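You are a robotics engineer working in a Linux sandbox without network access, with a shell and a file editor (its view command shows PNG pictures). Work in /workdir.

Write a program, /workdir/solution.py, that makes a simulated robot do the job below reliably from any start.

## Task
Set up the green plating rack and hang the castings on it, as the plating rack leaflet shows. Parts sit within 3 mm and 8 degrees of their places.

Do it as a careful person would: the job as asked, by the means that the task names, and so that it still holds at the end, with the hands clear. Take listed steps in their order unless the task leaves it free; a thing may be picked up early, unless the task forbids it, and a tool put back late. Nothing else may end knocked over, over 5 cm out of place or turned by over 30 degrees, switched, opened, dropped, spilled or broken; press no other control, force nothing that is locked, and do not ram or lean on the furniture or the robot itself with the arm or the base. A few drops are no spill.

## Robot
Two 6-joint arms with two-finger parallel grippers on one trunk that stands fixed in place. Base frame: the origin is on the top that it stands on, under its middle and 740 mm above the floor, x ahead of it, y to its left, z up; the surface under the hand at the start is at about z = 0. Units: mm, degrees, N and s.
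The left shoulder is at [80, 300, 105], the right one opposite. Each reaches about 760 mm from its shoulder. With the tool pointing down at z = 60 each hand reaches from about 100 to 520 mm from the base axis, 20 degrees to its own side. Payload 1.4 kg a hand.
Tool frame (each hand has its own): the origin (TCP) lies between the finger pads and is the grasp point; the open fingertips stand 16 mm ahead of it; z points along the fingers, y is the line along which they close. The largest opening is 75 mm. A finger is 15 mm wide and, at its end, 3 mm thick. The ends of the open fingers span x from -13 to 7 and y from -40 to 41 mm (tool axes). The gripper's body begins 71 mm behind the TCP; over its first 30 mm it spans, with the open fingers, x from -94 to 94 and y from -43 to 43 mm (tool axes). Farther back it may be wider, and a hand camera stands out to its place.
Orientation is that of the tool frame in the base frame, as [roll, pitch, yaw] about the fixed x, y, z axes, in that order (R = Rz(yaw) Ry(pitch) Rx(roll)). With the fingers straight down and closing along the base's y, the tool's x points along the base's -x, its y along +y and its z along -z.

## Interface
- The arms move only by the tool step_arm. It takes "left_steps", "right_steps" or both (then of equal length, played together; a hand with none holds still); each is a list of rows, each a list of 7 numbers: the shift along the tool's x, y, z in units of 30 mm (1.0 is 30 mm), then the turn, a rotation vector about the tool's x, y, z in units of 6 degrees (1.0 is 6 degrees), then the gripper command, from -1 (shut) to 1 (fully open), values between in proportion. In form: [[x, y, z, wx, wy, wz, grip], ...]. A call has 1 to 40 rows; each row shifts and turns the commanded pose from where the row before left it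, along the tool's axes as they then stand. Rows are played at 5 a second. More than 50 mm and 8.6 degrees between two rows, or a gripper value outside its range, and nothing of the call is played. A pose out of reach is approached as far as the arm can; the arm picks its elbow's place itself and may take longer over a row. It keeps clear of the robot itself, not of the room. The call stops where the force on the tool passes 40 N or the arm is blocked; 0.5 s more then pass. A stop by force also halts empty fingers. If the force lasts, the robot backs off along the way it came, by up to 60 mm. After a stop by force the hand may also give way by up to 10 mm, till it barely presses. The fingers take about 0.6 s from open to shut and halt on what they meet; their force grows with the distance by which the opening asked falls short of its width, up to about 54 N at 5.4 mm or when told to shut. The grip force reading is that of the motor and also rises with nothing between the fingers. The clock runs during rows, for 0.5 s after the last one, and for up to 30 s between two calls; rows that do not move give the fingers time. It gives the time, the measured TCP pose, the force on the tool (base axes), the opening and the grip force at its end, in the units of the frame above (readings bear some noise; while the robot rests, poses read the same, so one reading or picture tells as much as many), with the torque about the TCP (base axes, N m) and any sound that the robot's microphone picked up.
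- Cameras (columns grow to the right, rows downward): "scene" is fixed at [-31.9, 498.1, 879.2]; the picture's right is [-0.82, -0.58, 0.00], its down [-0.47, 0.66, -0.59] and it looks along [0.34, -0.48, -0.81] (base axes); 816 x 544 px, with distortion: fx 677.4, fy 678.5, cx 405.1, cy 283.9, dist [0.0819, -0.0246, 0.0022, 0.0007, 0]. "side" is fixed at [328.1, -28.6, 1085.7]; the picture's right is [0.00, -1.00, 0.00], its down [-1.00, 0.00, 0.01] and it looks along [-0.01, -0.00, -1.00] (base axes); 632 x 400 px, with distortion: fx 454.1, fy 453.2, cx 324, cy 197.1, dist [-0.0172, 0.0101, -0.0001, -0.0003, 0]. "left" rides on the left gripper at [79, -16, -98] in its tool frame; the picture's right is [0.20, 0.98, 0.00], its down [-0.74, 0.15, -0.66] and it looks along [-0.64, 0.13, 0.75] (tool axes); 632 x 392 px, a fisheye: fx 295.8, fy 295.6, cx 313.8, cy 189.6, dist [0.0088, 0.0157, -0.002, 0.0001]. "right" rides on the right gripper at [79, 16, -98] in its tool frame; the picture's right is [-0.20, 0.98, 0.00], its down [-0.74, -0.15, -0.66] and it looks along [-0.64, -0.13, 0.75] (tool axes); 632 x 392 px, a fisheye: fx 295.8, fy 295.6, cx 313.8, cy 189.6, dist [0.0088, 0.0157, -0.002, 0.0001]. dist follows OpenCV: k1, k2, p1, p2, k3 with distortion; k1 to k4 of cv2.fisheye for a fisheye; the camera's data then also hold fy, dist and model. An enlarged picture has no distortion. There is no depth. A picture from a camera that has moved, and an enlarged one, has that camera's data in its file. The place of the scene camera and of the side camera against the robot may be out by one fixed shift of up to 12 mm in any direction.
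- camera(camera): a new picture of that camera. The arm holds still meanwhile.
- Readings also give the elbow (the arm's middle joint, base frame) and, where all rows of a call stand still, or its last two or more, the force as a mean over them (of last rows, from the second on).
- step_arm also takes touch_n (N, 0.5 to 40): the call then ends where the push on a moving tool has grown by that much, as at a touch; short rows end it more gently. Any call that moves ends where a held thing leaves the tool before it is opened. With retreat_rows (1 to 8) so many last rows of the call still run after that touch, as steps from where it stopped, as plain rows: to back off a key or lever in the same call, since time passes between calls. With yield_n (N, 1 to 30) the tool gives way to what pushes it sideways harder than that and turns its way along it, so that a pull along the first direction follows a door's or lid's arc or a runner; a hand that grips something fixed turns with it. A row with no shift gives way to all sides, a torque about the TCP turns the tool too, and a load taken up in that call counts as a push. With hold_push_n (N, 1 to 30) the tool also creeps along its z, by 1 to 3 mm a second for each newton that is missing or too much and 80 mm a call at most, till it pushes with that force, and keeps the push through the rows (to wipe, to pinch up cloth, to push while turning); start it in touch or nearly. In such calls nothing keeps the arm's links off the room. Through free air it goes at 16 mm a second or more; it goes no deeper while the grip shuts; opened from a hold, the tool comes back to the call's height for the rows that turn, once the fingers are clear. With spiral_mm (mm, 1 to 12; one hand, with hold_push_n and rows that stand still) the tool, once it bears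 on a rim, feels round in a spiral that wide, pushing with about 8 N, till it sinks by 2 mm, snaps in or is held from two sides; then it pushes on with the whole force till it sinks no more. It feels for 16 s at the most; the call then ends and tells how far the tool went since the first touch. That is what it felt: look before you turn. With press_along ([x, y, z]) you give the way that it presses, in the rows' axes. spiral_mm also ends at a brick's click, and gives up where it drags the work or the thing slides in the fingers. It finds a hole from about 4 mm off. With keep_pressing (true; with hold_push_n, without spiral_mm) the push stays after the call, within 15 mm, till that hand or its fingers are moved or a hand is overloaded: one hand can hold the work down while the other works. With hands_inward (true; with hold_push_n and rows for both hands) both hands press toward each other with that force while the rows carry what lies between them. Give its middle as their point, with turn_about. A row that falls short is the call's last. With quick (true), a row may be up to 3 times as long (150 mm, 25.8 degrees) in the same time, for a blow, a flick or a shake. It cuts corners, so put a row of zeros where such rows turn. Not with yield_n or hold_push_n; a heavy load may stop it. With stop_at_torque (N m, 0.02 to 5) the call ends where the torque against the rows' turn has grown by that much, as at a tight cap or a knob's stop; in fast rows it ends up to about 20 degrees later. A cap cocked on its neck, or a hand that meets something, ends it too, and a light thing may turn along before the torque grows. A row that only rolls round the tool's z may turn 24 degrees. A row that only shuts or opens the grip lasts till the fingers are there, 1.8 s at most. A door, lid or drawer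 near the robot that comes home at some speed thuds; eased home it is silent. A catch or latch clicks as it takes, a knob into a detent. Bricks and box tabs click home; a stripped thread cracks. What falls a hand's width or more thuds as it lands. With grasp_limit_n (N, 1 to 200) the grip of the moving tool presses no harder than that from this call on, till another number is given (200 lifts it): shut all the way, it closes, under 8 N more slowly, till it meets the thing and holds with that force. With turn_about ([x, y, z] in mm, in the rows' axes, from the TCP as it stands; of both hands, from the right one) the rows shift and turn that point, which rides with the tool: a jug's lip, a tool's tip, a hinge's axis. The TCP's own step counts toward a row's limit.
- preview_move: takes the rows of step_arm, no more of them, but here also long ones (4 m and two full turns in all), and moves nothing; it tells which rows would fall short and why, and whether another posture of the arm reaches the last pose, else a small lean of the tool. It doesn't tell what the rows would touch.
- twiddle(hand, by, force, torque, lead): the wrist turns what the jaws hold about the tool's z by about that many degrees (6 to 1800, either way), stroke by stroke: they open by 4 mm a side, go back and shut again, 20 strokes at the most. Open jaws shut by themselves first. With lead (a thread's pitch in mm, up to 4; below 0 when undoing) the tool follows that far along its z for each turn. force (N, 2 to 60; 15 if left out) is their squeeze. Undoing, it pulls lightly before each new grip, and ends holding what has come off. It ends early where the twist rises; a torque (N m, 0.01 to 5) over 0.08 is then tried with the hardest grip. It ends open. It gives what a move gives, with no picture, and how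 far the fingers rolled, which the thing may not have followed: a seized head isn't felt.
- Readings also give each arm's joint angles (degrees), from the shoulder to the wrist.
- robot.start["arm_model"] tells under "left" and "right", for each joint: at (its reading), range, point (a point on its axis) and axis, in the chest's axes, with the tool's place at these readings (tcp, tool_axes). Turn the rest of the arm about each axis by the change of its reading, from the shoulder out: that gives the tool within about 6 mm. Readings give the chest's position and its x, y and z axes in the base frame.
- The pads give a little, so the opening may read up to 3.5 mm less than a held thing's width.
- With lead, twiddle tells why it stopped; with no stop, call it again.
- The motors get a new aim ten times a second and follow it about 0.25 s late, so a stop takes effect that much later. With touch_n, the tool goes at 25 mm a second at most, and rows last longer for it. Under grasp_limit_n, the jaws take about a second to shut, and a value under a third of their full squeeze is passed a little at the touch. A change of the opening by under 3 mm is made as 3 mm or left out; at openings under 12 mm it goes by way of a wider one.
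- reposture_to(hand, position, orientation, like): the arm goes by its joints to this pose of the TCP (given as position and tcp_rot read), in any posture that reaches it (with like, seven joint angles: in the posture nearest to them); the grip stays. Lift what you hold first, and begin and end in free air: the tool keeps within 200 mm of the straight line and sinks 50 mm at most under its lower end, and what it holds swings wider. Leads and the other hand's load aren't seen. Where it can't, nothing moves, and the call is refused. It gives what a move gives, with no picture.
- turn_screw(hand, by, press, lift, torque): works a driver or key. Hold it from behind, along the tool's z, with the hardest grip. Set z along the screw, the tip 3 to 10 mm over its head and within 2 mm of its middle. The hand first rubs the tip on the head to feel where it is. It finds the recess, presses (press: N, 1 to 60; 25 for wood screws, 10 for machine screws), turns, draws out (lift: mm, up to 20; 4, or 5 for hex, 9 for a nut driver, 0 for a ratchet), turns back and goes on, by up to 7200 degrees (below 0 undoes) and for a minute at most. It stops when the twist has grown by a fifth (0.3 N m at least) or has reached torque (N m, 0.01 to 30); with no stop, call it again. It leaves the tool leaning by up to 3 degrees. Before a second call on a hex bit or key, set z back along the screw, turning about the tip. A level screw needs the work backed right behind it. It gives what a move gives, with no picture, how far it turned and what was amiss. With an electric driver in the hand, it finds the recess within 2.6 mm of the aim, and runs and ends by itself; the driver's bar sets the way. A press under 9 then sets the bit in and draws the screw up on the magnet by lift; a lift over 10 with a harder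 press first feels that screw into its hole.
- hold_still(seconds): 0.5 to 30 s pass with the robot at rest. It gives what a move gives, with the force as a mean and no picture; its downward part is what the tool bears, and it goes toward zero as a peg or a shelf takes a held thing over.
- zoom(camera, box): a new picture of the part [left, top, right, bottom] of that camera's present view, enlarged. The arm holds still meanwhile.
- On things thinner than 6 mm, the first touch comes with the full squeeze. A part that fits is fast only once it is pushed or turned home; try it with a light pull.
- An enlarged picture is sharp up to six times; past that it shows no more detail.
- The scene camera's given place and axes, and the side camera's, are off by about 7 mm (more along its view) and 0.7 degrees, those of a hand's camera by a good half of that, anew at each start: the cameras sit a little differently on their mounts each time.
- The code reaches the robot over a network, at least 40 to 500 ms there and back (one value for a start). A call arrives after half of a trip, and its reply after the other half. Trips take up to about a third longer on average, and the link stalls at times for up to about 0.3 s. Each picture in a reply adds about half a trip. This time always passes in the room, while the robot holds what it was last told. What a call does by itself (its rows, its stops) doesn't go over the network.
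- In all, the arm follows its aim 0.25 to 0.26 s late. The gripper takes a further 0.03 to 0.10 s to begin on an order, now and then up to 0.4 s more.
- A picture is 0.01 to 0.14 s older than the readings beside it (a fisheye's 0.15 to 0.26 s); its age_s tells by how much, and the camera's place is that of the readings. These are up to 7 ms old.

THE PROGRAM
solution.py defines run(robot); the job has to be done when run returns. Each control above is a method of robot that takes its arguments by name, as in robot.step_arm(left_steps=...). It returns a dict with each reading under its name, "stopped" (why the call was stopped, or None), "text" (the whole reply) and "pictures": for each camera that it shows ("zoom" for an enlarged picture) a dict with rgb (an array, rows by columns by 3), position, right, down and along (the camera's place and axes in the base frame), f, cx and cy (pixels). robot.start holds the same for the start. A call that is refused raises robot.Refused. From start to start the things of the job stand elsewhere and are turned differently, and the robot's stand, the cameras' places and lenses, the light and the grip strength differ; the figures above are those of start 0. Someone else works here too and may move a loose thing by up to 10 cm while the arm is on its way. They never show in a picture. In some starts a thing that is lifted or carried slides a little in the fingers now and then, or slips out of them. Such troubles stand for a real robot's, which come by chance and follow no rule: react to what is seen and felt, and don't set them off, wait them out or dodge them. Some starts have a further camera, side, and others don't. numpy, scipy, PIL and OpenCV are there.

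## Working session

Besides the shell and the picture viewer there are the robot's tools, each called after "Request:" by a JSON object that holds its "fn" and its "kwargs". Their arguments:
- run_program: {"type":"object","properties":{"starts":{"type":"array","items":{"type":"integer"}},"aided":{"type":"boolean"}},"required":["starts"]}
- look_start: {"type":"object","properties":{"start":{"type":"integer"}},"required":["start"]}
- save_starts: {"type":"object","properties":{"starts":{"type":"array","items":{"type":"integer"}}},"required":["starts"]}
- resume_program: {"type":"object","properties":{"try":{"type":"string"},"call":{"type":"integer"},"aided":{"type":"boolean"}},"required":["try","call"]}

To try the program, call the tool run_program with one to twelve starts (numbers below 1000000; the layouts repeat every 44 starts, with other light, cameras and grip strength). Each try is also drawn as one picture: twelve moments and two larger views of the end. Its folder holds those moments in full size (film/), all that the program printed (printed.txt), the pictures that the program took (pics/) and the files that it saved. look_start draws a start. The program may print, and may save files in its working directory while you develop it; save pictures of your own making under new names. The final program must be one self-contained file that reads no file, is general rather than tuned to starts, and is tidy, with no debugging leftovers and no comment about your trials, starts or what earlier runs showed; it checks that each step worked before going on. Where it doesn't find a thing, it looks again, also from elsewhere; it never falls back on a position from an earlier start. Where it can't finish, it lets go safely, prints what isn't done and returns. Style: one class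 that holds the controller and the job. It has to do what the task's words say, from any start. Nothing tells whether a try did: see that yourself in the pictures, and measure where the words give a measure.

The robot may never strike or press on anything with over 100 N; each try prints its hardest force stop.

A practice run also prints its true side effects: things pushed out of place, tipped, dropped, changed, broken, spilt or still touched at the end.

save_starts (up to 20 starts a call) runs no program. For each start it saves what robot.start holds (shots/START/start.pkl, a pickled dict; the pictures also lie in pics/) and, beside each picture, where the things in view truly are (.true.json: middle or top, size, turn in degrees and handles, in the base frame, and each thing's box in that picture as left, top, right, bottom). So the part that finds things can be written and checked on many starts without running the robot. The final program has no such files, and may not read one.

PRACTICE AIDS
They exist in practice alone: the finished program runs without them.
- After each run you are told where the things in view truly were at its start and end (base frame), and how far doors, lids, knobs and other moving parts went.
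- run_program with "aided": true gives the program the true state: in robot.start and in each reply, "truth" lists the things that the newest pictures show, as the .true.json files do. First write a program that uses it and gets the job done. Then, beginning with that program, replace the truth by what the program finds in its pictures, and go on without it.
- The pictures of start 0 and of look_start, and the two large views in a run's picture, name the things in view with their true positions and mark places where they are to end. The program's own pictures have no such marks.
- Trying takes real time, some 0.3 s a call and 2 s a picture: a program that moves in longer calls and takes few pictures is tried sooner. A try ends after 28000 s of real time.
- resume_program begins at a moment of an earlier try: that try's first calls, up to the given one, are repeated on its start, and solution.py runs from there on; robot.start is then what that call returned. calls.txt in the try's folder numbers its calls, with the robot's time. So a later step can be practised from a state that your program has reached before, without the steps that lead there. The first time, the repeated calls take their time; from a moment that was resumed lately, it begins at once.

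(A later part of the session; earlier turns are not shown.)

View /workdir/m.png

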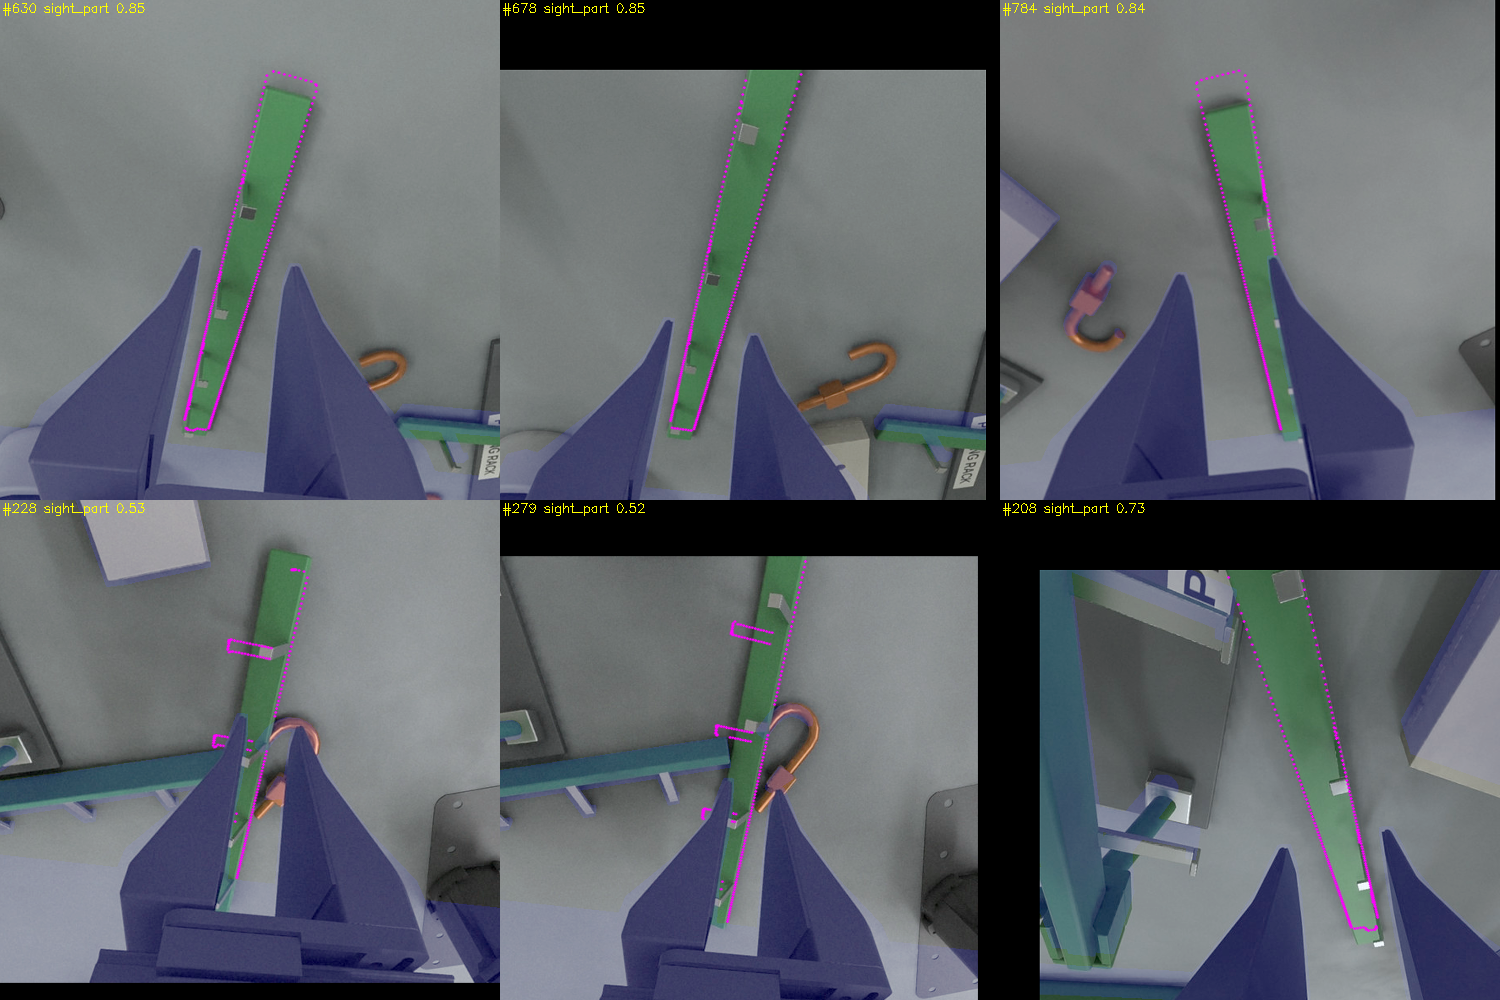

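```bash
cd /workdir && sed -n '/^def outline(/,/^def prong_tips_show/p' src/p2.py
```

```text
def outline(view, shape, pose, hidden):
    """The visible points of a shape's outline: in its own frame, as pixels, with their outward normals."""
    to_camera = inv(view.pose) @ pose
    edges = np.vstack([shape.edges, shape.edges])
    rays = unit(edges[:, :3] - inv(to_camera)[:3, 3])
    normals = unit(np.cross(edges[:, 3:6], rays)) * np.repeat([[1], [-1]], len(shape.edges), 0)
    keep = np.ones(len(edges), bool)
    for limit in (edges[:, 6:9], edges[:, 9:12]):
        glancing = shape.sheen * (edges[:, 12] > .4) * ((rays * limit).sum(1) > 0) * (abs(limit[:, 0]) < .5)
        keep &= (normals * limit).sum(1) >= glancing
    points = (edges[:, :3] + normals * edges[:, 12:])[keep]
    normals = unit(normals[keep] @ to_camera[:2, :3].T)
    local = apply(to_camera, points)
    at = pixels(view, local)
    keep = np.nonzero((local[:, 2] > 20) & (at > 5).all(1) & (at < np.subtract(hidden.shape[::-1], 6)).all(1))[0]
    covered = paint(view, shape.hulls, pose, hidden.copy())
    for step in (1.7, 3.5):
        probe = (at[keep] + step * normals[keep]).round().astype(int)
        keep = keep[covered[probe[:, 1], probe[:, 0]] == 0]
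    return points[keep], at[keep], normals[keep]


def outline_length(view, shape, pose):
    """How many points a shape's outline would have if nothing hid it and the picture had no border."""
    roomy = Bag(f=view.f, pose=view.pose, centre=view.centre + 800 - project(view, pose[:3, 3]))
    return max(1, len(outline(roomy, shape, pose, np.zeros((1600, 1600), np.uint8))[0]))


def sensitivity(view, pose, points, normals):
    """How far each point's pixel moves along its normal for a small motion of the shape."""
    to_camera = inv(view.pose) @ pose
    local = apply(to_camera, points)
    rows = np.c_[normals, -(normals * local[:, :2]).sum(1) / local[:, 2]] * view.f / local[:, 2:] @ to_camera[:3, :3]
    return np.c_[rows, np.radians(np.cross(points, rows))]


def slide(view, shape, pose, cov, hidden):
    """Moves a pose, within what its covariance allows, by the shift in the picture that suits its outline best."""
    points, at, normals = outline(view, shape, pose, hidden)
    if len(points) < 12:
        return 0., pose
    moves = sensitivity(view, pose, np.tile(points.mean(0), (2, 1)), np.eye(2))
    blur = moves @ cov @ moves.T + np.eye(2)
    reach = np.minimum(np.ceil(1.5 * np.sqrt(np.diag(blur))), 45)
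    shifts = 2 * np.mgrid[-reach[0]:reach[0] + 1, -reach[1]:reach[1] + 1].transpose(1, 2, 0)
    some = slice(None, None, 1 + len(at) // 160)
    motions = cov @ moves.T @ inv(blur) @ shifts.reshape(-1, 2).T
    moved = np.dstack([sensitivity(view, pose, points[some], np.tile(axis, (len(at[some]), 1))).astype(np.float32)
                       @ motions.astype(np.float32) for axis in np.eye(2)])
    response = edge_response(view, shape, points[some], at[some, None].astype(np.float32) + moved, normals[some])
    score = cv2.GaussianBlur(np.clip(response, 0, 1.5).mean(0).reshape(shifts.shape[:2]), (0, 0), .8)
    score = score * np.exp(-.03 * (shifts @ inv(blur) * shifts).sum(-1))
    return score.max(), pose @ frame(*motions[:, score.argmax()])


def nearest_edges(view, shape, points, at, normals, reach):
    """For each outline pixel, how far along its normal the likeliest edge lies, and whether there is one."""
    steps = np.arange(-reach - 1., reach + 2)
    response = edge_response(view, shape, points, at[:, None] + steps[:, None] * normals[:, None], normals)
    before, here, after = response[:, :-2], response[:, 1:-1], response[:, 2:]
    merit = ((here >= before) & (here > after) & (here > 1)) * np.sqrt(abs(here)) * np.exp(-(steps[1:-1] / reach) ** 2)
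    best = np.arange(len(at)), merit.argmax(1)
    bend = np.minimum(before[best] - 2 * here[best] + after[best], -1e-6)
    return steps[1:-1][best[1]] + np.clip((before[best] - after[best]) / (2 * bend), -.5, .5), merit[best] > 0


def fit(view, shape, guess, cov, hidden, reaches=(12, 9, 7, 5, 4, 3), start=None):
    """Fits a shape's pose to a view.  The score is the share of its visible outline that lies on an edge."""
    pose = slide(view, shape, guess, cov, hidden)[1] if start is None else start
    prior = information = inv(cov)
    for reach in reaches:
        points, at, normals = outline(view, shape, pose, hidden)
        count = len(points)
        if count < 12:
            return Bag(pose=guess, cov=cov, score=0., count=count)
        offsets, found = nearest_edges(view, shape, points, at, normals, reach)
        points, normals, targets = points[found], normals[found], (at + offsets[:, None] * normals)[found]
        for _ in range(3):
            misses = ((targets - project(view, apply(pose, points))) * normals).sum(1)
            weights = (3 / reach) ** 2 / (1 + (4 * misses / reach) ** 2) / 2
            rows = sensitivity(view, pose, points, normals)
            rows -= weights @ rows / (weights.sum() + BLEED[shape.colour] ** -2)
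            information = rows.T @ (rows * weights[:, None]) + prior
            pull = rows.T @ (weights * misses) - prior @ twist(inv(guess) @ pose)
            pose = pose @ frame(*np.linalg.solve(information, pull))
    return Bag(pose=pose, cov=inv(information), score=(abs(misses) < 1.5).sum() / count, count=count)


def best_fit(view, shape, guesses, sigmas, hidden):
    """The best fit from several guesses, each uncertain by `sigmas` in upright axes."""
    starts = []
    for guess in guesses:
        cov = spread(sigmas, inv(guess) @ frame(*guess[:3, 3]))
        starts.append((*slide(view, shape, guess, cov, hidden), guess, cov))
    starts.sort(key=lambda start: -start[0])
    fits = [fit(view, shape, guess, cov, hidden, start=pose) for _, pose, guess, cov in starts[:4]]
    return max(fits, key=lambda found: found.score * found.count / (found.count + 30))


def likeliest(fits, colour, margin=.12):
    """The first of these fits unless it lacks that margin and a later one is clearly better; None if none is good."""
    best = Bag(score=-1.)
    for found in fits:
        if found.score > best.score + .12 or found.score > GOOD_SCORE[colour] > best.score:
            best = found
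        if best.score > GOOD_SCORE[colour] + margin:
            break
    return best if best.score > GOOD_SCORE[colour] else None


def support(view, shape, pose, hidden):
    """How strongly the picture shows a shape's outline just where it is."""
    points, at, normals = outline(view, shape, pose, hidden)
    if len(at) < 8:
        return 0.
    near = at[:, None] + np.arange(-1.5, 1.6)[:, None] * normals[:, None]
    return np.clip(edge_response(view, shape, points, near, normals).max(1), 0, 2).mean()


def stands_out(view, shape, pose, hidden):
    """Whether a shape has more of its colour than what is around it.  A silver outline alone also fits a hole."""
    body = paint(view, shape.hulls, pose)
    inside, around = (tint(view, shape.colour)[mask > hidden] for mask in (body, grown(body, 7) - grown(body, 2)))
    return min(len(inside), len(around)) > 10 and np.percentile(inside, 70) - np.percentile(around, 70) > .05


def changes(view, before):
    """The pixels that differ from an earlier view by more than a shadow; their `marks` are the same four points."""
    new, warp = tint(view, 'pale'), cv2.getPerspectiveTransform(before.marks, view.marks)
    old = cv2.warpPerspective(tint(before, 'pale'), warp, new.shape[::-1], borderMode=cv2.BORDER_REPLICATE)
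    shift = cv2.phaseCorrelate(*(image - cv2.blur(image, (9, 9)) for image in (old, new)))[0]
    change = new - ndimage.shift(old, np.clip(shift[::-1], -2, 2), order=1, mode='nearest')
    return (change > .08) | (change < -.3)


def filled(view, shape, pose, hidden, pixel_mask):
    """How much more of a mask lies within a shape's outline than around it."""
    body = paint(view, shape.hulls, pose)
    inside, around = (pixel_mask[mask > hidden] for mask in (body, grown(body, 7) - grown(body, 2)))
    return (inside.sum() + 30) / (len(inside) + 60) - around.sum() / (len(around) + 60)


def bar_ends_show(view, pose, hidden):
    """Whether the green goes as far as a bar's ends and no farther.  Its outline also fits one prong along."""
    body = grown(paint(view, SHAPES['bar'].hulls, pose), 4)
    for middle in (-136, -92, 92, 136):
        within = abs(middle) < 100
        at = project(view, apply(pose, np.mgrid[0:1, middle - 13:middle + 14:2, -6:7:6].reshape(3, -1).T))[None]
        green = sample(tint(view, 'green'), at)[sample(hidden if within else hidden | body, at, 1) == 0]
        if len(green) > 11 and (np.percentile(green, 75 if within else 50) > .1) != within:
            return False
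    return True


def prong_tips_show(view, pose, hidden):
```

```bash
cd /workdir && cat > e1.py <<'E'
from ed import *
rep("""def rack_guesses(view, unseen=0.):""",'''def by_prong_tips(view, pose, hidden):
    """A bar's pose, shifted or turned end for end if its prongs' tips show clearly better so."""
    poses = [pose] + [pose @ frame(y=shift, rx=turn) for shift in np.arange(-24, 25, 1.5) for turn in (0, 180)]
    shown = np.array([prong_tips_show(view, other, hidden) for other in poses])
    return poses[shown.argmax()] if shown.max() > max(.2, shown[0] + .6) else pose


def rack_guesses(view, unseen=0.):''')
rep("""        if first and not is_bar:
            searches.append(([thing.pose, *propped(thing.pose)], [6, 6, 4, 9, 9, 9]))
""","""        if first and is_bar:
            searches += [([frame(z=4) @ thing.pose @ frame(rz=turn) @ frame(ry=roll) for turn in (0, 180)],
                          [6, 6, 4, 7, 7, 2]) for roll in range(0, 360, 30)]
        elif first:
            searches.append(([thing.pose, *propped(thing.pose)], [6, 6, 4, 9, 9, 9]))
""")
span("""        if first and is_bar and not (bar_ends_show""","""        if first and shape.colour == 'silver'""","""        if first and is_bar:
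            found.pose = by_prong_tips(view, found.pose, hidden)
            if not bar_ends_show(view, found.pose, hidden) or prong_tips_show(view, found.pose, hidden) < -.7:
                return False
""")
E
python3 e1.py; ./mk.sh; grep -n "^GOOD_SCORE" src/p2.py; cat > a100.py <<'E'
from v import *
ims=[];W=sys.stdout.write
for r,n in (('54.99',630),('54.99',678),('54.99',784),('54.112',228),('54.112',279),('54.110',208)):
    D=load(r);f,v,h,sh=fitview(D,n);t=time.time();P=f['pose']
    if r=='54.112':
        R=[best_fit(v,sh,[frame(z=4)@P@frame(rz=turn)@frame(ry=roll) for turn in (0,180)],[6,6,4,7,7,2],h) for roll in range(0,360,30)]
        for x in R:
            Q=by_prong_tips(v,x.pose,h);W(f"  {x.score:.2f} n{x.count} roll {np.degrees(np.arctan2(-Q[2,0],Q[2,2])):.0f} z {Q[2,3]:.0f} tips {prong_tips_show(v,Q,h):.2f} sup {support(v,SHAPES['prongs'],Q,h):.2f}\n")
        P=likeliest(R,'green').pose
    Q=by_prong_tips(v,P,h)
    W(f"{r} {n} {twist(inv(P)@Q).round()} {bar_ends_show(v,Q,h)} {prong_tips_show(v,Q,h):.2f} {time.time()-t:.1f}s\n");ims.append(over(v,[(sh,Q),(SHAPES['prongs'],Q)],400,hidden=h))
show(ims,3)
E
python3 a100.py
```

```text
2537 solution.py
8:GOOD_SCORE = {'green': .5, 'copper': .42, 'gold': .45, 'silver': .42}
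54.99 630 [ 0. -6. -0.  0.  0.  0.] True 0.49 0.0s
54.99 678 [ 0. -6.  0.  0.  0.  0.] True 0.42 0.0s
54.99 784 [ 0. 10.  0.  0.  0.  0.] True 0.92 0.0s
  0.59 n144 roll 7 z 17 tips 0.00 sup 0.46
  0.57 n167 roll 38 z 15 tips 0.00 sup 0.25
  0.71 n158 roll 117 z 12 tips 0.85 sup 0.00
  0.90 n147 roll 87 z 13 tips -0.92 sup 2.00
  0.90 n126 roll 121 z 13 tips -0.91 sup 0.00
  0.73 n135 roll 136 z 14 tips 0.00 sup 0.21
  0.63 n134 roll -176 z 11 tips 0.00 sup 0.51
  0.46 n222 roll -138 z 16 tips 0.00 sup 0.52
  0.63 n205 roll -114 z 14 tips 0.00 sup 0.81
  0.86 n139 roll -95 z 13 tips 0.00 sup 1.33
  0.89 n131 roll -65 z 14 tips 0.00 sup 0.00
  0.86 n138 roll -46 z 16 tips 0.00 sup 1.00
54.112 228 [ 0. -0.  0.  0.  0.  0.] True -0.92 0.6s
  0.46 n197 roll 6 z 13 tips 0.00 sup 0.37
  0.72 n203 roll 51 z 13 tips 0.00 sup 0.81
  0.78 n192 roll 58 z 13 tips 0.00 sup 0.86
  1.00 n157 roll 90 z 13 tips -0.96 sup 2.00
  0.99 n145 roll 121 z 12 tips -0.95 sup 0.00
  0.74 n155 roll 134 z 13 tips 0.00 sup 0.61
  0.61 n166 roll -178 z 14 tips 0.00 sup 0.57
  0.46 n263 roll -137 z 14 tips 0.00 sup 0.60
  0.78 n189 roll -107 z 13 tips 0.00 sup 0.62
  1.00 n182 roll -85 z 14 tips 0.00 sup 2.00
  0.99 n145 roll -59 z 12 tips 0.00 sup 0.00
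  0.78 n153 roll -48 z 13 tips 0.00 sup 0.79
54.112 279 [0. 0. 0. 0. 0. 0.] True 0.00 0.5s
54.110 208 [-0.  0.  0.  0.  0.  0.] False -0.38 0.0s
```

```bash
cd /workdir && cat > e1.py <<'E'
from ed import *
rep("""def rack_guesses(view, unseen=0.):""",'''def tumbled_bar(view, pose, hidden):
    """The best fit for a bar that lies about here, on whichever face or edge."""
    guesses = [frame(z=4) @ pose @ frame(rz=turn) @ frame(ry=roll) for turn in (0, 180) for roll in range(0, 360, 20)]
    fits = [best_fit(view, CLOSE_UPS['bar'], [guess], [6, 6, 4, 6, 6, 2], hidden) for guess in guesses]
    for found in fits:
        found.pose = by_prong_tips(view, found.pose, hidden)
    return max(fits, key=lambda found: found.score * found.count ** .3 * (2 + prong_tips_show(view, found.pose, hidden)))


def rack_guesses(view, unseen=0.):''')
span("""        if first and is_bar:
            searches += [([frame(z=4)""","""            searches.append(([thing.pose, *propped""","""        if first and not is_bar:
""")
rep("""searches), shape.colour, margin)
        if not found or abs((found""","""searches), shape.colour, margin)
        if first and is_bar and not (found and found.score > .62):
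            found = likeliest(filter(None, [found, tumbled_bar(view, thing.pose, hidden)]), shape.colour)
        if not found or abs((found""")
E
python3 e1.py; ./mk.sh; cat > a100.py <<'E'
from v import *
import re
ims=[];W=sys.stdout.write
for d in sorted(glob.glob('runs/05[0-4]_*')):
    r=f"{int(d[5:8])}.{d.split('start')[1]}"
    if not os.path.exists(d+'/log.txt'): continue
    L=open(d+'/log.txt').read().split('\n');first=False;C=[];cur=[]
    for l in L:
        if re.search(r'\] pick \w+ bar',l): first=True;cur=[]
        m=re.search(r'fit#(\d+) sight_part cbar.*? s?(\d\.\d+)',l)
        if m and first: cur.append(int(m[1]))
        elif cur and first and 'fit#' not in l and 'CORRECT' not in l: C.append((cur,l));first=False
    D=load(r) if C else None
    for cur,l in C:
        s=max(D['fits'][n]['score'] for n in cur)
        if s>.62: continue
        f,v,h,sh=fitview(D,cur[0]);x=tumbled_bar(v,f['pose'],h);Q=x.pose
        W(f"{r} {cur[0]} {s:.2f} -> {x.score:.2f} n{x.count} roll {np.degrees(np.arctan2(-Q[2,0],Q[2,2])):.0f} {Q[:3,3].round()} tips {prong_tips_show(v,Q,h):.2f} {bar_ends_show(v,Q,h)} | {l[5:50]}\n")
        if x.score>.62: ims.append(over(v,[(sh,Q),(SHAPES['prongs'],Q)],320,hidden=h,txt=f'{r} {cur[0]}'))
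show(ims[:15],5)
E
grep -m2 "sight_part" runs/054_start112/log.txt; sed -i 's/^import re/import re,os/' a100.py; python3 a100.py
```

```text
2545 solution.py
[60 120s/106]   fit#61 sight_part cbar v37left sc 0.84 n230 [354.3 232.4   9.6  90.2]
[62 124s/109]   fit#62 sight_part cbar v38left sc 0.83 n183 [355.9 231.4   8.9  90. ]
51.41 149 0.54 -> 0.76 n233 roll -8 [284. 333.  12.] tips 0.00 False | 268s/241]   is [228.0, 352.0, 9.0, 175.0, 0]
51.42 60 0.59 -> 0.57 n217 roll -3 [349. 270.  13.] tips 0.00 False | 39s/108]   is [400.0, 273.0, 9.0, 6.0, 0]
51.42 126 0.01 -> 0.52 n231 roll 87 [492. 392.  13.] tips 0.83 True | 238s/203]   is [448.0, 393.0, 9.0, 8.0, 0]
51.42 171 0.60 -> 0.58 n213 roll 86 [449. 273.  11.] tips 0.72 True | 275s/237]   is [400.0, 273.0, 9.0, 6.0, 0]
51.42 218 0.37 -> 0.76 n214 roll -5 [461. 278.   9.] tips 0.00 False | 325s/279]   is [404.0, 272.0, 9.0, 7.0, 0]
51.42 263 0.34 -> 0.43 n208 roll 115 [426. 270.  12.] tips 0.97 True | 360s/311]   is [404.0, 272.0, 9.0, 7.0, 0]
51.42 331 0.37 -> 0.60 n205 roll 84 [488. 392.  11.] tips 0.55 True | 460s/403]   is [448.0, 393.0, 9.0, 8.0, 0]
51.43 72 0.43 -> 0.84 n193 roll -1 [349.  37.  18.] tips 0.00 True | 39s/112]   is [350.0, 14.0, 9.0, 0.0, 0]
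51.43 212 0.43 -> 0.72 n188 roll -2 [347.  38.  21.] tips 0.00 True | 331s/292]   is [350.0, 14.0, 9.0, 0.0, 0]
53.100 104 0.34 -> 0.29 n295 roll 139 [406. 336.  23.] tips 0.81 False | 237s/306]   is [502.0, 315.0, 9.0, -14.0, 0]
53.104 124 0.06 -> 0.03 n250 roll -147 [335. 307.  17.] tips 0.00 False | 304s/382]   is [252.0, 223.0, 9.0, 4.0, 0]
53.89 120 0.00 -> 0.77 n248 roll 2 [417. 359.   9.] tips 0.00 True | 304s/370]   is [416.0, 377.0, 9.0, 178.0, 0]
53.91 98 0.10 -> 0.52 n124 roll 3 [244. 295.  13.] tips 0.00 False | 205s/272]   is [249.0, 318.0, 9.0, 3.0, 0]
54.106 194 0.60 -> 0.10 n346 roll 109 [142. 123.   4.] tips 0.97 False | 400s/429]   is [93.0, 151.0, 14.0, -178.0, 90
54.107 152 0.29 -> 0.22 n180 roll 80 [290. 172.  14.] tips 0.87 False | 339s/369]   is [282.0, 140.0, 51.0, -77.0, 10
54.107 192 0.18 -> 0.26 n206 roll 90 [288. 167.  20.] tips 0.67 False | 368s/406]   is [282.0, 137.0, 49.0, -76.0, 99
54.107 431 0.00 -> 0.14 n105 roll -175 [286. 145.  15.] tips 0.00 True | 594s/754]   is [285.0, 133.0, 50.0, -62.0, 52
54.107 472 0.19 -> 0.17 n244 roll -4 [312. 139.  13.] tips 0.00 False | 620s/792]   is [285.0, 133.0, 50.0, -62.0, 52
54.108 226 0.09 -> 0.28 n183 roll -0 [322. 158.  12.] tips 0.00 False | 418s/514]   is [342.0, 109.0, 59.0, -81.0, 88
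54.108 374 0.33 -> 0.18 n227 roll 0 [333. 151.  17.] tips 0.00 False | 569s/743]   is [340.0, 105.0, 59.0, -82.0, 84
54.108 472 0.34 -> 0.10 n193 roll 82 [309. 152.  24.] tips 0.96 False | 641s/865]   is [340.0, 105.0, 59.0, -82.0, 84
54.108 546 0.30 -> 0.17 n210 roll 92 [312. 147.  18.] tips 0.95 False | 696s/954]   is [340.0, 105.0, 59.0, -82.0, 84
54.108 917 0.23 -> 0.10 n227 roll 86 [331. 159.  23.] tips 0.67 True | 823s/1227]   is [340.0, 105.0, 59.0, -81.0, 8
54.108 1111 0.38 -> 0.22 n165 roll 66 [293. 158.  18.] tips 0.96 True | 948s/1435]   is [340.0, 105.0, 59.0, -81.0, 8
54.108 1236 0.09 -> 0.11 n214 roll 9 [442. 135.  18.] tips 0.00 False | 1040s/1589]   is [340.0, 105.0, 59.0, -82.0, 
54.108 1349 0.13 -> 0.21 n95 roll -111 [387. 117.   7.] tips 0.00 True | 1120s/1711]   is [342.0, 105.0, 59.0, -82.0, 
54.109 647 0.60 -> 0.60 n196 roll -95 [368.  72.  10.] tips 0.00 True | 764s/1116]   is [369.0, 72.0, 45.0, -80.0, 13
54.109 809 0.37 -> 0.54 n184 roll -96 [369.  71.  12.] tips 0.00 True | 890s/1356]   is [369.0, 72.0, 45.0, -79.0, 13
54.109 961 0.33 -> 0.55 n66 roll -176 [355.  78.  17.] tips 0.00 True | 946s/1466]   is [334.0, 96.0, 19.0, -42.0, 90
54.109 1019 0.29 -> 0.44 n71 roll 15 [366.  81.  17.] tips 0.00 True | 974s/1520]   is [334.0, 96.0, 19.0, -42.0, 90
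54.109 1307 0.60 -> 0.70 n54 roll 178 [383.  54.  18.] tips 0.00 True |  1204s/1894]   is [387.0, 49.0, 20.0, -83.0, 
54.109 1413 0.61 -> 0.54 n153 roll 180 [381.  50.  14.] tips 0.00 True |  1250s/1970]   is [387.0, 49.0, 20.0, -83.0, 
54.109 1471 0.52 -> 0.40 n140 roll 119 [373.  74.  16.] tips 0.72 True |  1268s/2000]   is [387.0, 49.0, 20.0, -83.0, 
54.110 535 0.13 -> 0.18 n199 roll 92 [360. -29.  14.] tips 0.72 False | 619s/771]   is [363.0, 3.0, 64.0, -108.0, 90]
54.110 584 0.12 -> 0.18 n141 roll 85 [360. -41.  12.] tips 0.81 False | 646s/814]   is [363.0, 3.0, 64.0, -108.0, 90]
54.112 228 0.60 -> 0.91 n126 roll 99 [219. 158.  13.] tips 0.32 True | 386s/425]   is [216.0, 158.0, 17.0, -111.0, 1
54.112 279 0.58 -> 1.00 n145 roll 99 [221. 161.  12.] tips 0.31 True | 425s/481]   is [217.0, 158.0, 17.0, -111.0, 1
54.99 520 0.59 -> 0.89 n215 roll 91 [225.  -3.  22.] tips 0.56 True | 613s/879]   is [228.0, 6.0, 33.0, -84.0, 91]
54.99 1565 0.30 -> 0.44 n218 roll 103 [420.  17.   8.] tips 0.33 True |  1431s/2081]   is [361.0, -54.0, 19.0, -25.0,
```

View /workdir/m.png

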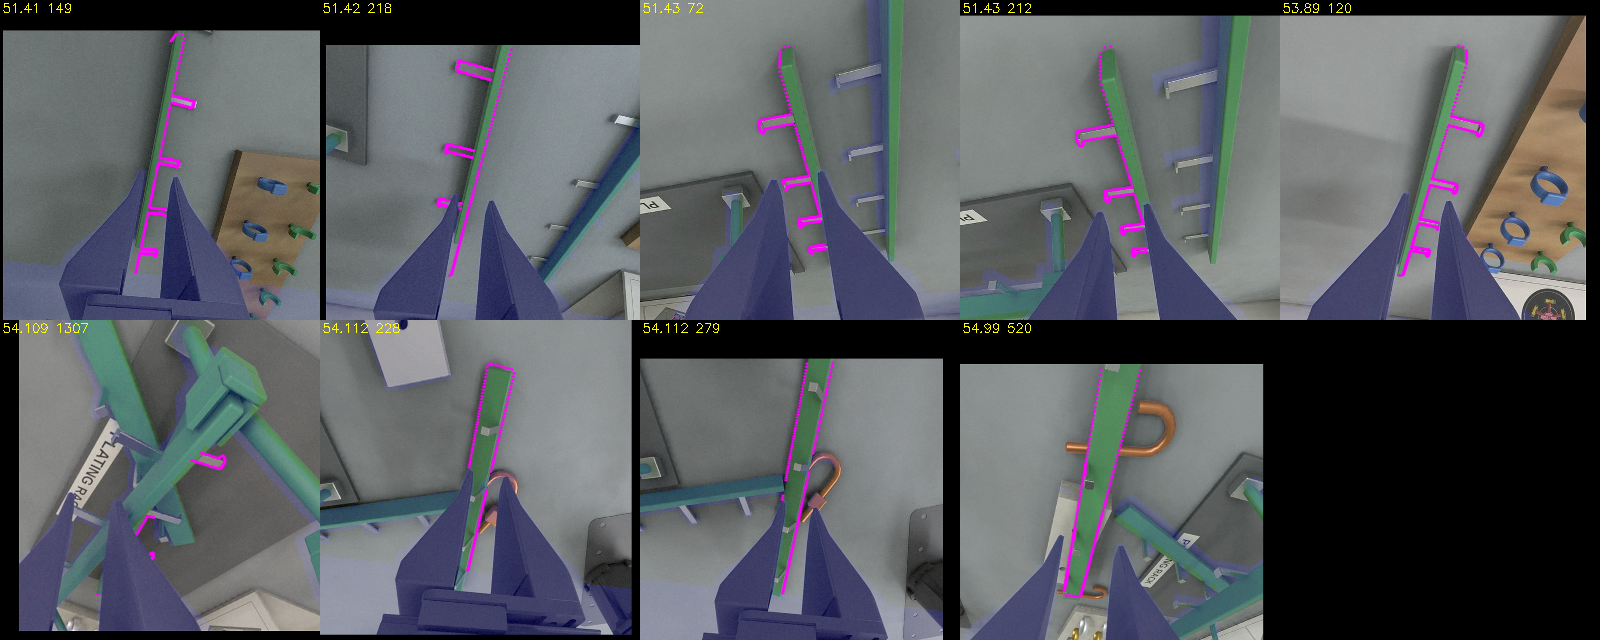

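```bash
cd /workdir && cat > e1.py <<'E'
from ed import *
span('''    """The best fit for a bar that lies about here, on whichever''','''def rack_guesses''','''    """The fit for a bar that lies about here, on whichever face or edge; None unless it is beyond doubt."""
    guesses = [frame(z=4) @ pose @ frame(rz=turn) @ frame(ry=roll) for turn in (0, 180) for roll in range(0, 360, 20)]
    fits = [best_fit(view, CLOSE_UPS['bar'], [guess], [6, 6, 4, 6, 6, 2], hidden) for guess in guesses]
    fits = [found for found in fits if found.score > .85 and found.count > 100]
    for found in fits:
        found.pose = by_prong_tips(view, found.pose, hidden)
        found.merit = found.score * found.count ** .3 * (2 + prong_tips_show(view, found.pose, hidden))
    return max(fits, key=lambda found: found.merit, default=None)


''')
span("""        if first and is_bar and not (found and found.score > .62):""","""        if not found or abs((found""","""        tumbled = first and is_bar and not (found and found.score > .62) and tumbled_bar(view, thing.pose, hidden)
        found = tumbled or found
""")
rep("if first and norm(twist(inv(thing.pose) @ found.pose)[3:]) < 18:","if first and not tumbled and norm(twist(inv(thing.pose) @ found.pose)[3:]) < 18:")
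E
python3 e1.py; ./mk.sh; sed -n '/^JOINTS/,/^def leeway/p' src/p0.py | head -40; ./sm.sh 34.27; ./lg.sh 34.27 | grep -E "MISS|->" | cut -c1-120
```

```text
2547 solution.py
JOINTS = [((60, 300, 104.9), 2), ((20, 0, 0), 1), ((0, 0, 264), 1), ((-60, 0, 245), 1), ((0, 0, 74), 0),
          ((0, 0, 0), 2)]  # each joint's offset from the one before, and its axis
TCP = np.array([44, 0, 166.27])
LOWEST = np.array([-148., -88, 25, -88, -84, -118])
HIGHEST = np.array([148., 118, 175, 88, 84, 118])


def unit(v):
    v = np.asarray(v, float)
    return v / (norm(v, axis=-1, keepdims=True) + 1e-12)


def frame(x=0., y=0., z=0., rx=0., ry=0., rz=0.):
    """The pose with this position and rotation vector."""
    pose = np.eye(4)
    pose[:3, :3] = cv2.Rodrigues(np.radians([rx, ry, rz]))[0]
    pose[:3, 3] = x, y, z
    return pose


def twist(pose):
    """The six numbers from which frame() makes this pose."""
    return np.r_[pose[:3, 3], np.degrees(cv2.Rodrigues(pose[:3, :3].copy())[0].ravel())]


def apply(pose, points):
    return np.asarray(points, float) @ pose[:3, :3].T + pose[:3, 3]


def heading(pose):
    return np.degrees(np.arctan2(pose[1, 0], pose[0, 0]))


def carrier(about):
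    """Takes a small motion from the frame `about` into the frame in which that is given."""
    carry = np.kron(np.eye(2), about[:3, :3])
    carry[:3, 3:] = np.radians(np.cross(about[:3, 3], about[:3, :3].T).T)
    return carry


[62] -> left [442 363 9.] via (([260., -320., 9.]), 30) 20.8; [78] text ['left : row 24 (row 24:  the other arm; short by 4.0 mm and .0)']; [87] TOUCH -1.3 [.3 -.4 1.5 0 -.4 .1]; [115] -> left [485 360 9.] via (([260., -320., 9.]), 0) 22.1; [131] TOUCH 12.3 [-9 .3 -8.6 -.1 -.9 .2]; [131] something is in the way of the bar ; [138] TOUCH 4.2 [-3.3 .3 -2.7 -.1 -.2 .1]; [169] -> right [170 -127 9.] via (([215., -200., 9.]), 180) 8.4; [185] TOUCH 8.9 [7.7 .2 -6.7 .1 1.9 .]; [217] -> left [306 226 9.] via (([485., 240., 9.]), -150) 23.2; [231] TOUCH .3 [-.5 1.8 -.5 -.5 0 -.2]; [257] the bar has shifted in the left hand ; [264] TOUCH -.8 [.4 -.5 .7 0 -.3 .1]; [556] -> left [310 285 9.] via (([260., 240., 9.]), 150) 11.2; [569] TOUCH 1.7 [-.2 .5 -1.7 .1 .1 -.2]; 

[62] -> left [442 363 9.] grasp [0 42 11 104 104 -38.] via (array([260., -320., 9.]), 30) 20.8
[71] settle 2 [-1.5 .2 -1.2 0 0 -.1] -> [-.2 .5 -.2 0 .2 -.2] F [-2.2, .1, 1.0]
[84] settle 0 [-.5 -1.9 1.2 -.1 -.2 -.3] -> [-.5 -1.9 1.2 -.1 -.2 -.3] F [.0, .6, .4]
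[115] -> left [485 360 9.] grasp [0 42 11 104 104 -38.] via (array([260., -320., 9.]), 0) 22.1
[122] settle 1 [-1.9 .6 -1 0 -.1 .2] -> [-.2 .3 .2 .1 .1 -.1] F [-1.9, .2, 1.2]
[130] settle 0 [-.6 .5 6.6 -.4 0 -.1] -> [-.6 .5 6.6 -.4 0 -.1] F [3.1, -6.7, -1.1]
[133] settle 1 [-.2 .7 -10.6 1 .4 -.] -> [-.6 1.4 1.4 0 .1 .1] F [4.6, -10.1, -.1]
[136] settle 0 [.6 -.5 1 0 -.1 .1] -> [.6 -.5 1 0 -.1 .1] F [-.1, .1, .6]
[169] -> right [170 -127 9.] grasp [0 5 12 116 -116 21.] via (array([215., -200., 9.]), 180) 8.4
[176] settle 0 [0 -1.1 -.2 -.2 0 .2] -> [0 -1.1 -.2 -.2 0 .2] F [1.4, -.4, 1.6]
[184] settle 2 [.8 4.8 8.2 1.7 -.2 -.2] -> [-.1 5.3 4.5 2 .2 .1] F [-.5, 1.6, 6.1]
[188] -> left [215 -195 9.] grasp [0 -64 13 -114 114 24.] via False 5.4
[196] settle 1 [-1.4 -.7 -.6 -.2 -.1 -.1] -> [-1 .1 -1.1 -.3 0 .4] F [-1.1, 1.2, .1]
[208] settle 1 [.2 1.2 -2.8 .1 -.1 -.2] -> [.1 1.5 .4 .2 .3 -.1] F [2.9, -1.3, -1.4]
[209] settle 0 [.1 -.5 -.5 -.1 0 .] -> [.1 -.5 -.5 -.1 0 .] F [3.2, -1.3, .5]
[217] MISS bar [-.4 -.7 -.4] [.9 1.5] yaw -0 TRUE [-.2 -.5 -.1 0 .]
[217] -> left [306 226 9.] grasp [0 -5 12 -116 -116 -21.] via (array([485., 240., 9.]), -150) 23.2
[223] settle 0 [.4 .2 .1 .1 -.1 .2] -> [.4 .2 .1 .1 -.1 .2] F [.1, .9, 1.4]
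[229] settle 0 [.3 -.6 .5 -.3 .2 -.1] -> [.3 -.6 .5 -.3 .2 -.1] F [-.1, .3, 1.9]
[234] -> left [483 239 9.] grasp [0 -51 12 -108 108 33.] via False 8.5
[241] settle 0 [-.1 -.3 -.4 0 -.2 .1] -> [-.1 -.3 -.4 0 -.2 .1] F [-.5, .5, 2.3]
[252] settle 1 [1 .9 -1 -.1 -.1 -.2] -> [-.3 -1.2 -.8 -.1 -.1 .1] F [.9, -1.2, .2]
[253] settle 0 [-.2 -.1 .1 0 -.2 .1] -> [-.2 -.1 .1 0 -.2 .1] F [6.0, -1.3, 2.2]
[258] settle 0 [-.2 .1 -1.6 0 0 .] -> [-.2 .1 -1.6 0 0 .] F [-5.7, 2.5, -4.4]
[261] settle 0 [0 2.6 .2 .3 0 .5] -> [0 2.6 .2 .3 0 .5] F [-.2, .4, 2.0]
[292] -> left [485 322 9.] grasp [0 -64 13 -114 114 24.] via False 7.7
[298] settle 0 [0 .5 -.2 .1 0 .1] -> [0 .5 -.2 .1 0 .1] F [-.2, .8, 1.4]
[308] settle 0 [-.4 -.4 -.1 0 0 -.1] -> [-.4 -.4 -.1 0 0 -.1] F [3.2, -1.3, 1.8]
[309] settle 0 [-.5 .4 -.6 -.1 -.2 -.1] -> [-.5 .4 -.6 -.1 -.2 -.1] F [4.9, -2.5, 1.8]
[317] MISS bar [-.2 .1 -.2] [.3 1.1] yaw 0 TRUE [-.1 -.1 -.1 0 .]
[556] -> left [310 285 9.] grasp [0 -1 14 127 127 .] via (array([260., 240., 9.]), 150) 11.2
[562] settle 0 [-.8 -.2 -.2 -.1 -.3 -.1] -> [-.8 -.2 -.2 -.1 -.3 -.1] F [-.6, .0, 2.3]
[567] settle 0 [.7 -.5 1.8 0 0 .1] -> [.7 -.5 1.8 0 0 .1] F [.3, -1.3, .9]
[572] -> right [260 240 9.] grasp [0 51 12 108 108 -33.] via False 8.8
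[579] settle 0 [-.3 -1.1 -.3 .1 .1 .] -> [-.3 -1.1 -.3 .1 .1 .] F [.7, .6, 2.9]
[590] settle 0 [-.1 -1.9 -.3 -.2 .1 .1] -> [-.1 -1.9 -.3 -.2 .1 .1] F [2.9, 2.0, .8]
[591] settle 0 [.7 -.6 1.3 -.2 .4 .3] -> [.7 -.6 1.3 -.2 .4 .3] F [3.7, 3.0, 2.5]
[596] settle 0 [-.5 .6 -1.2 .2 .2 .1] -> [-.5 .6 -1.2 .2 .2 .1] F [-5.8, -2.6, -4.8]
[603] settle 0 [.5 .6 1.1 .1 0 -.2] -> [.5 .6 1.1 .1 0 -.2] F [2.5, .3, 2.1]
[604] settle 0 [-.6 -.2 .9 -.1 .2 .] -> [-.6 -.2 .9 -.1 .2 .] F [5.7, 2.2, 2.4]
[609] settle 0 [.8 .7 1.5 .1 -.1 .1] -> [.8 .7 1.5 .1 -.1 .1] F [-5.4, -1.7, -3.8]
[616] settle 0 [.2 -.4 1.6 -.2 .1 .1] -> [.2 -.4 1.6 -.2 .1 .1] F [2.5, 1.7, 2.1]
[617] settle 0 [.3 -.2 .9 .1 -.1 .] -> [.3 -.2 .9 .1 -.1 .] F [6.6, 2.9, 2.8]
[625] MISS bar [-1 1.2 -1.2] [2 .9] yaw -1 TRUE [0 1.3 -.1 0 .]
```

```bash
cd /workdir && cat > a101.py <<'E'
from v import *
W=sys.stdout.write
R=frame(404,41,rz=182)
for s in seats()[3:15]:
    P=R@s.pose@frame(-21,0,9);o=f"{s.kind[0]} {P[:3,3].round()}"
    for side in (1,-1):
      for yaw in (90,-90):
        best=None
        for lean in range(20,-30,-2):
            ok=[roll for roll in range(-90,91,10) if leeway(angles_for(side,P@frame(ry=-lean)@frame(rz=yaw)@frame(ry=180-roll)@frame(-RADIUS[s.kind],0,-15)))>4]
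            if ok and min(map(abs,ok))<=40: best=(lean,min(ok),max(ok));break
        o+=f" | {side} {yaw} {best}"
    W(o+'\n')
E
python3 a101.py
```

```text
r [411. -37. 164.] | 1 90 (8, 40, 90) | 1 -90 None | -1 90 (16, -60, -40) | -1 -90 (8, 40, 90)
r [409.  15. 164.] | 1 90 (10, 40, 90) | 1 -90 None | -1 90 None | -1 -90 (8, 40, 90)
r [407.  67. 164.] | 1 90 (10, 40, 90) | 1 -90 (18, -60, -40) | -1 90 None | -1 -90 (2, 40, 90)
r [406. 119. 164.] | 1 90 (8, 40, 80) | 1 -90 (14, -70, -40) | -1 90 None | -1 -90 (-6, 40, 90)
m [456. -35. 111.] | 1 90 (6, 40, 90) | 1 -90 None | -1 90 (18, -60, -40) | -1 -90 (8, 40, 80)
m [454.  17. 111.] | 1 90 (12, 40, 90) | 1 -90 (20, -40, -40) | -1 90 (20, -40, -40) | -1 -90 (6, 40, 90)
m [452.  69. 111.] | 1 90 (12, 40, 80) | 1 -90 (20, -70, -40) | -1 90 None | -1 -90 (0, 40, 90)
m [451. 121. 111.] | 1 90 (10, 40, 80) | 1 -90 (18, -70, -40) | -1 90 None | -1 -90 (-8, 40, 90)
l [501. -34.  58.] | 1 90 (2, 40, 90) | 1 -90 None | -1 90 (18, -70, -40) | -1 -90 (6, 40, 80)
l [496. 122.  58.] | 1 90 (10, 40, 70) | 1 -90 (18, -70, -40) | -1 90 None | -1 -90 (-12, 40, 90)
l [499.  18.  58.] | 1 90 (8, 40, 90) | 1 -90 (20, -50, -40) | -1 90 (20, -50, -40) | -1 -90 (2, 40, 90)
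l [497.  70.  58.] | 1 90 (10, 40, 80) | 1 -90 (20, -70, -40) | -1 90 None | -1 -90 (-4, 40, 90)
```

```bash
cd /workdir && sed -n 80,110p fake.py; cat > a102.py <<'E'
from fake import *
W=sys.stdout.write
j=make('27')
j.things=[t for t in j.things if t.kind in('frame','tray','block')]
def put(s): j.things.append(Bag(kind=s.kind,pose=j.rack.pose@s.pose,seat=s,on_rack=s.pose))
for s in j.seats[:3]: put(s)
for k in range(3):
  for s in j.seats[3+4*k:7+4*k]: put(s)
  for s in j.seats[3+4*k:7+4*k]:
    me=next(t for t in j.things if t.seat is s);r=RADIUS[s.kind];res=[]
    for arm in j.arms:
      for yaw in (90,-90):
        best=None
        for lean in (0,8,16,24):
          for roll in range(-70,41,10):
            if leeway(j.solve(arm,me.pose@frame(-21,0,9)@frame(ry=-lean)@frame(rz=yaw)@frame(ry=180-roll)@frame(0,0,-20)))<2: continue
            for phi in (-90,-60,-30,0,30,60,90):
              c=np.array([1.5,12])+(r-1.5)*np.array([np.sin(np.radians(phi)),np.cos(np.radians(phi))])
              T=me.pose@frame(ry=-lean)@frame(rz=yaw)@frame(ry=180-roll)@frame(-c[0],0,-c[1]);g=9;lw=99;cl=99
              for sh,op in (((0,0,1.3),12),((-2,0,9),6),((-11,0,9),6),((-21,0,9),6),((-21,0,35),6)):
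                P=frame(*j.rack.pose[:3,:3]@sh)@T;q=j.solve(arm,P);lw=min(lw,leeway(q));b=j.body_balls(arm,q,P,op);g=j.gap(b,MAST,[me],g);cl=min(cl,j.clutter_gap(b,False))
                if g<-8: break
              m=min(g,lw/3)-lean/30
              if not best or m>best[0]: best=(round(m,1),arm.name[0],yaw,lean,roll,phi,round(g,1),round(lw),round(cl))
        if best: res.append(best)
    W(f"{s.kind[0]} {s.pose[1,3]:.0f} "+' '.join(str(x).replace('np.float64','') for x in sorted(res,reverse=True)[:2])+'\n')
E
time python3 a102.py
```

```text
            if free(t,P,4): t.pose=P;break
    j.open_table|=(j.clutter_depth<-12)&((MAP_CELLS[...,:2]@j.walls[:,:2].T+j.walls[:,2]<-12).all(-1))&ndimage.binary_dilation(j.open_table,iterations=12)
    for a in j.arms: j.errors[a.part][:6]=g.normal(0,1.7,6);a.q=PARKED.copy()
    return j
if __name__=='__main__':
  for tag in sys.argv[1:]:
    t0=time.time();j=make(tag);OUT.clear();r='ok'
    try:
        for k in range(5): j.complete([s for s in j.seats if s.kind in PARTS[:k+1]])
        if not all(j.is_done(s) for s in j.seats): r='UNDONE'
    except KeyError as e: r=e
    sys.stdout.write(f"{tag} {j.errors[-3:].round().astype(int).tolist()} {r} {time.time()-t0:.0f}s "+', '.join(o.replace('the ','')+(f' x{OUT.count(o)}' if OUT.count(o)>1 else '') for o in dict.fromkeys(OUT))+'\n');sys.stdout.flush()Traceback (most recent call last):
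  File "/workdir/a102.py", line 21, in <module>
    P=frame(*j.rack.pose[:3,:3]@sh)@T;q=j.solve(arm,P);lw=min(lw,leeway(q));b=j.body_balls(arm,q,P,op);g=j.gap(b,MAST,[me],g);cl=min(cl,j.clutter_gap(b,False))
                                                                              ~~~~~~~~~~~~^^^^^^^^^^^^
  File "/tmp/all.py", line 1027, in body_balls
    return np.vstack([np.c_[apply(tool, hand[:, :3]), hand[:, 3]], link_balls(chain(arm.side, q))[first_link:]])
                                                                   ~~~~~~~~~~^^^^^^^^^^^^^^^^^^^^
  File "/tmp/all.py", line 295, in link_balls
    for k in np.linspace(0, 1, 2 + int(norm(b - a) / 45))]
                                   ~~~^^^^^^^^^^^^^^^^^^
ValueError: cannot convert float NaN to integer

real	0m1.291s
user	0m1.304s
sys	0m0.139s
```

```bash
cd /workdir && sed -n '/^def leeway/,/^$/p' src/p0.py; sed -i 's/lw=min(lw,leeway(q));b=/lw=min(lw,leeway(q));q=np.nan_to_num(q);b=/' a102.py; time python3 a102.py
```

```text
def leeway(q):
    """How many degrees are left to the nearest joint limit, or until the wrist nears the first joint's axis."""
    wrist = 20 + np.sin(np.radians(np.cumsum(q[..., 1:4], -1) - [0, 14, 0])) @ [264, 252, 74]
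    return np.nan_to_num(np.minimum(np.minimum(q - LOWEST, HIGHEST - q).min(-1), (wrist - 50) / 5), nan=-99.)

r 78 ((-1.9), 'r', -90, 8, 40, 60, (-1.4), -5, 99) ((-3.6), 'l', 90, 0, 40, 0, (-3.6), 15, 99)
r 26 ((-1.6), 'l', 90, 8, 40, 60, (-1.4), 2, 99) ((-3.6), 'r', -90, 0, 40, 0, (-3.6), 12, 99)
r -26 ((-1.6), 'l', 90, 8, 40, 60, (-1.4), 1, 99) ((-3.6), 'r', -90, 0, 40, 0, (-3.6), 3, 99)
r -78 ((-1.6), 'l', 90, 8, 40, 60, (-1.4), -3, 99) ((-4.0), 'l', -90, 0, -20, -30, (-4.0), 2, 99)
m 78 ((-1.8), 'r', -90, 8, 40, 60, (-1.5), -4, 86) ((-2.5), 'r', 90, 0, -10, 0, (-2.5), -5, 89)
m 26 ((-1.0), 'l', 90, 8, 40, 0, (-0.7), 6, 86) ((-2.7), 'l', -90, 16, -30, -30, (-1.7), -6, 86)
m -26 ((-1.0), 'l', 90, 8, 40, 0, (-0.7), 5, 92) ((-2.0), 'l', -90, 8, -20, 0, (-1.7), -3, 93)
m -78 ((-1.8), 'l', 90, 8, 40, 60, (-1.5), 2, 99) ((-2.3), 'l', -90, 0, 0, 0, (-2.0), -7, 99)
l 78 ((-2.6), 'r', 90, 0, -10, 0, (-2.6), -6, 39) ((-3.6), 'r', -90, 0, 30, 0, (-3.6), -1, 39)
l -78 ((-1.5), 'l', 90, 8, 40, 30, (-1.3), 3, 84) ((-2.0), 'l', -90, 0, 0, 0, (-2.0), -2, 80)
l 26 ((-1.8), 'l', 90, 8, 40, 0, (-1.2), -5, 39) ((-3.5), 'l', -90, 0, -10, -30, (-3.5), -9, 39)
l -26 ((-1.4), 'l', 90, 8, 40, 0, (-1.2), 6, 48) ((-1.6), 'l', -90, 8, -20, 0, (-1.4), -3, 48)
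real	0m13.166s
user	0m13.068s
sys	0m0.107s
```

```bash
cd /workdir && python3 wrap.py; ./mk.sh; python3 chk.py; df -h /workdir | tail -1
```

```text
2547 solution.py
undefined set() unused set()
{'setback'} unused {'_'}
/dev/vda        252G   26G   57G  31% /
```

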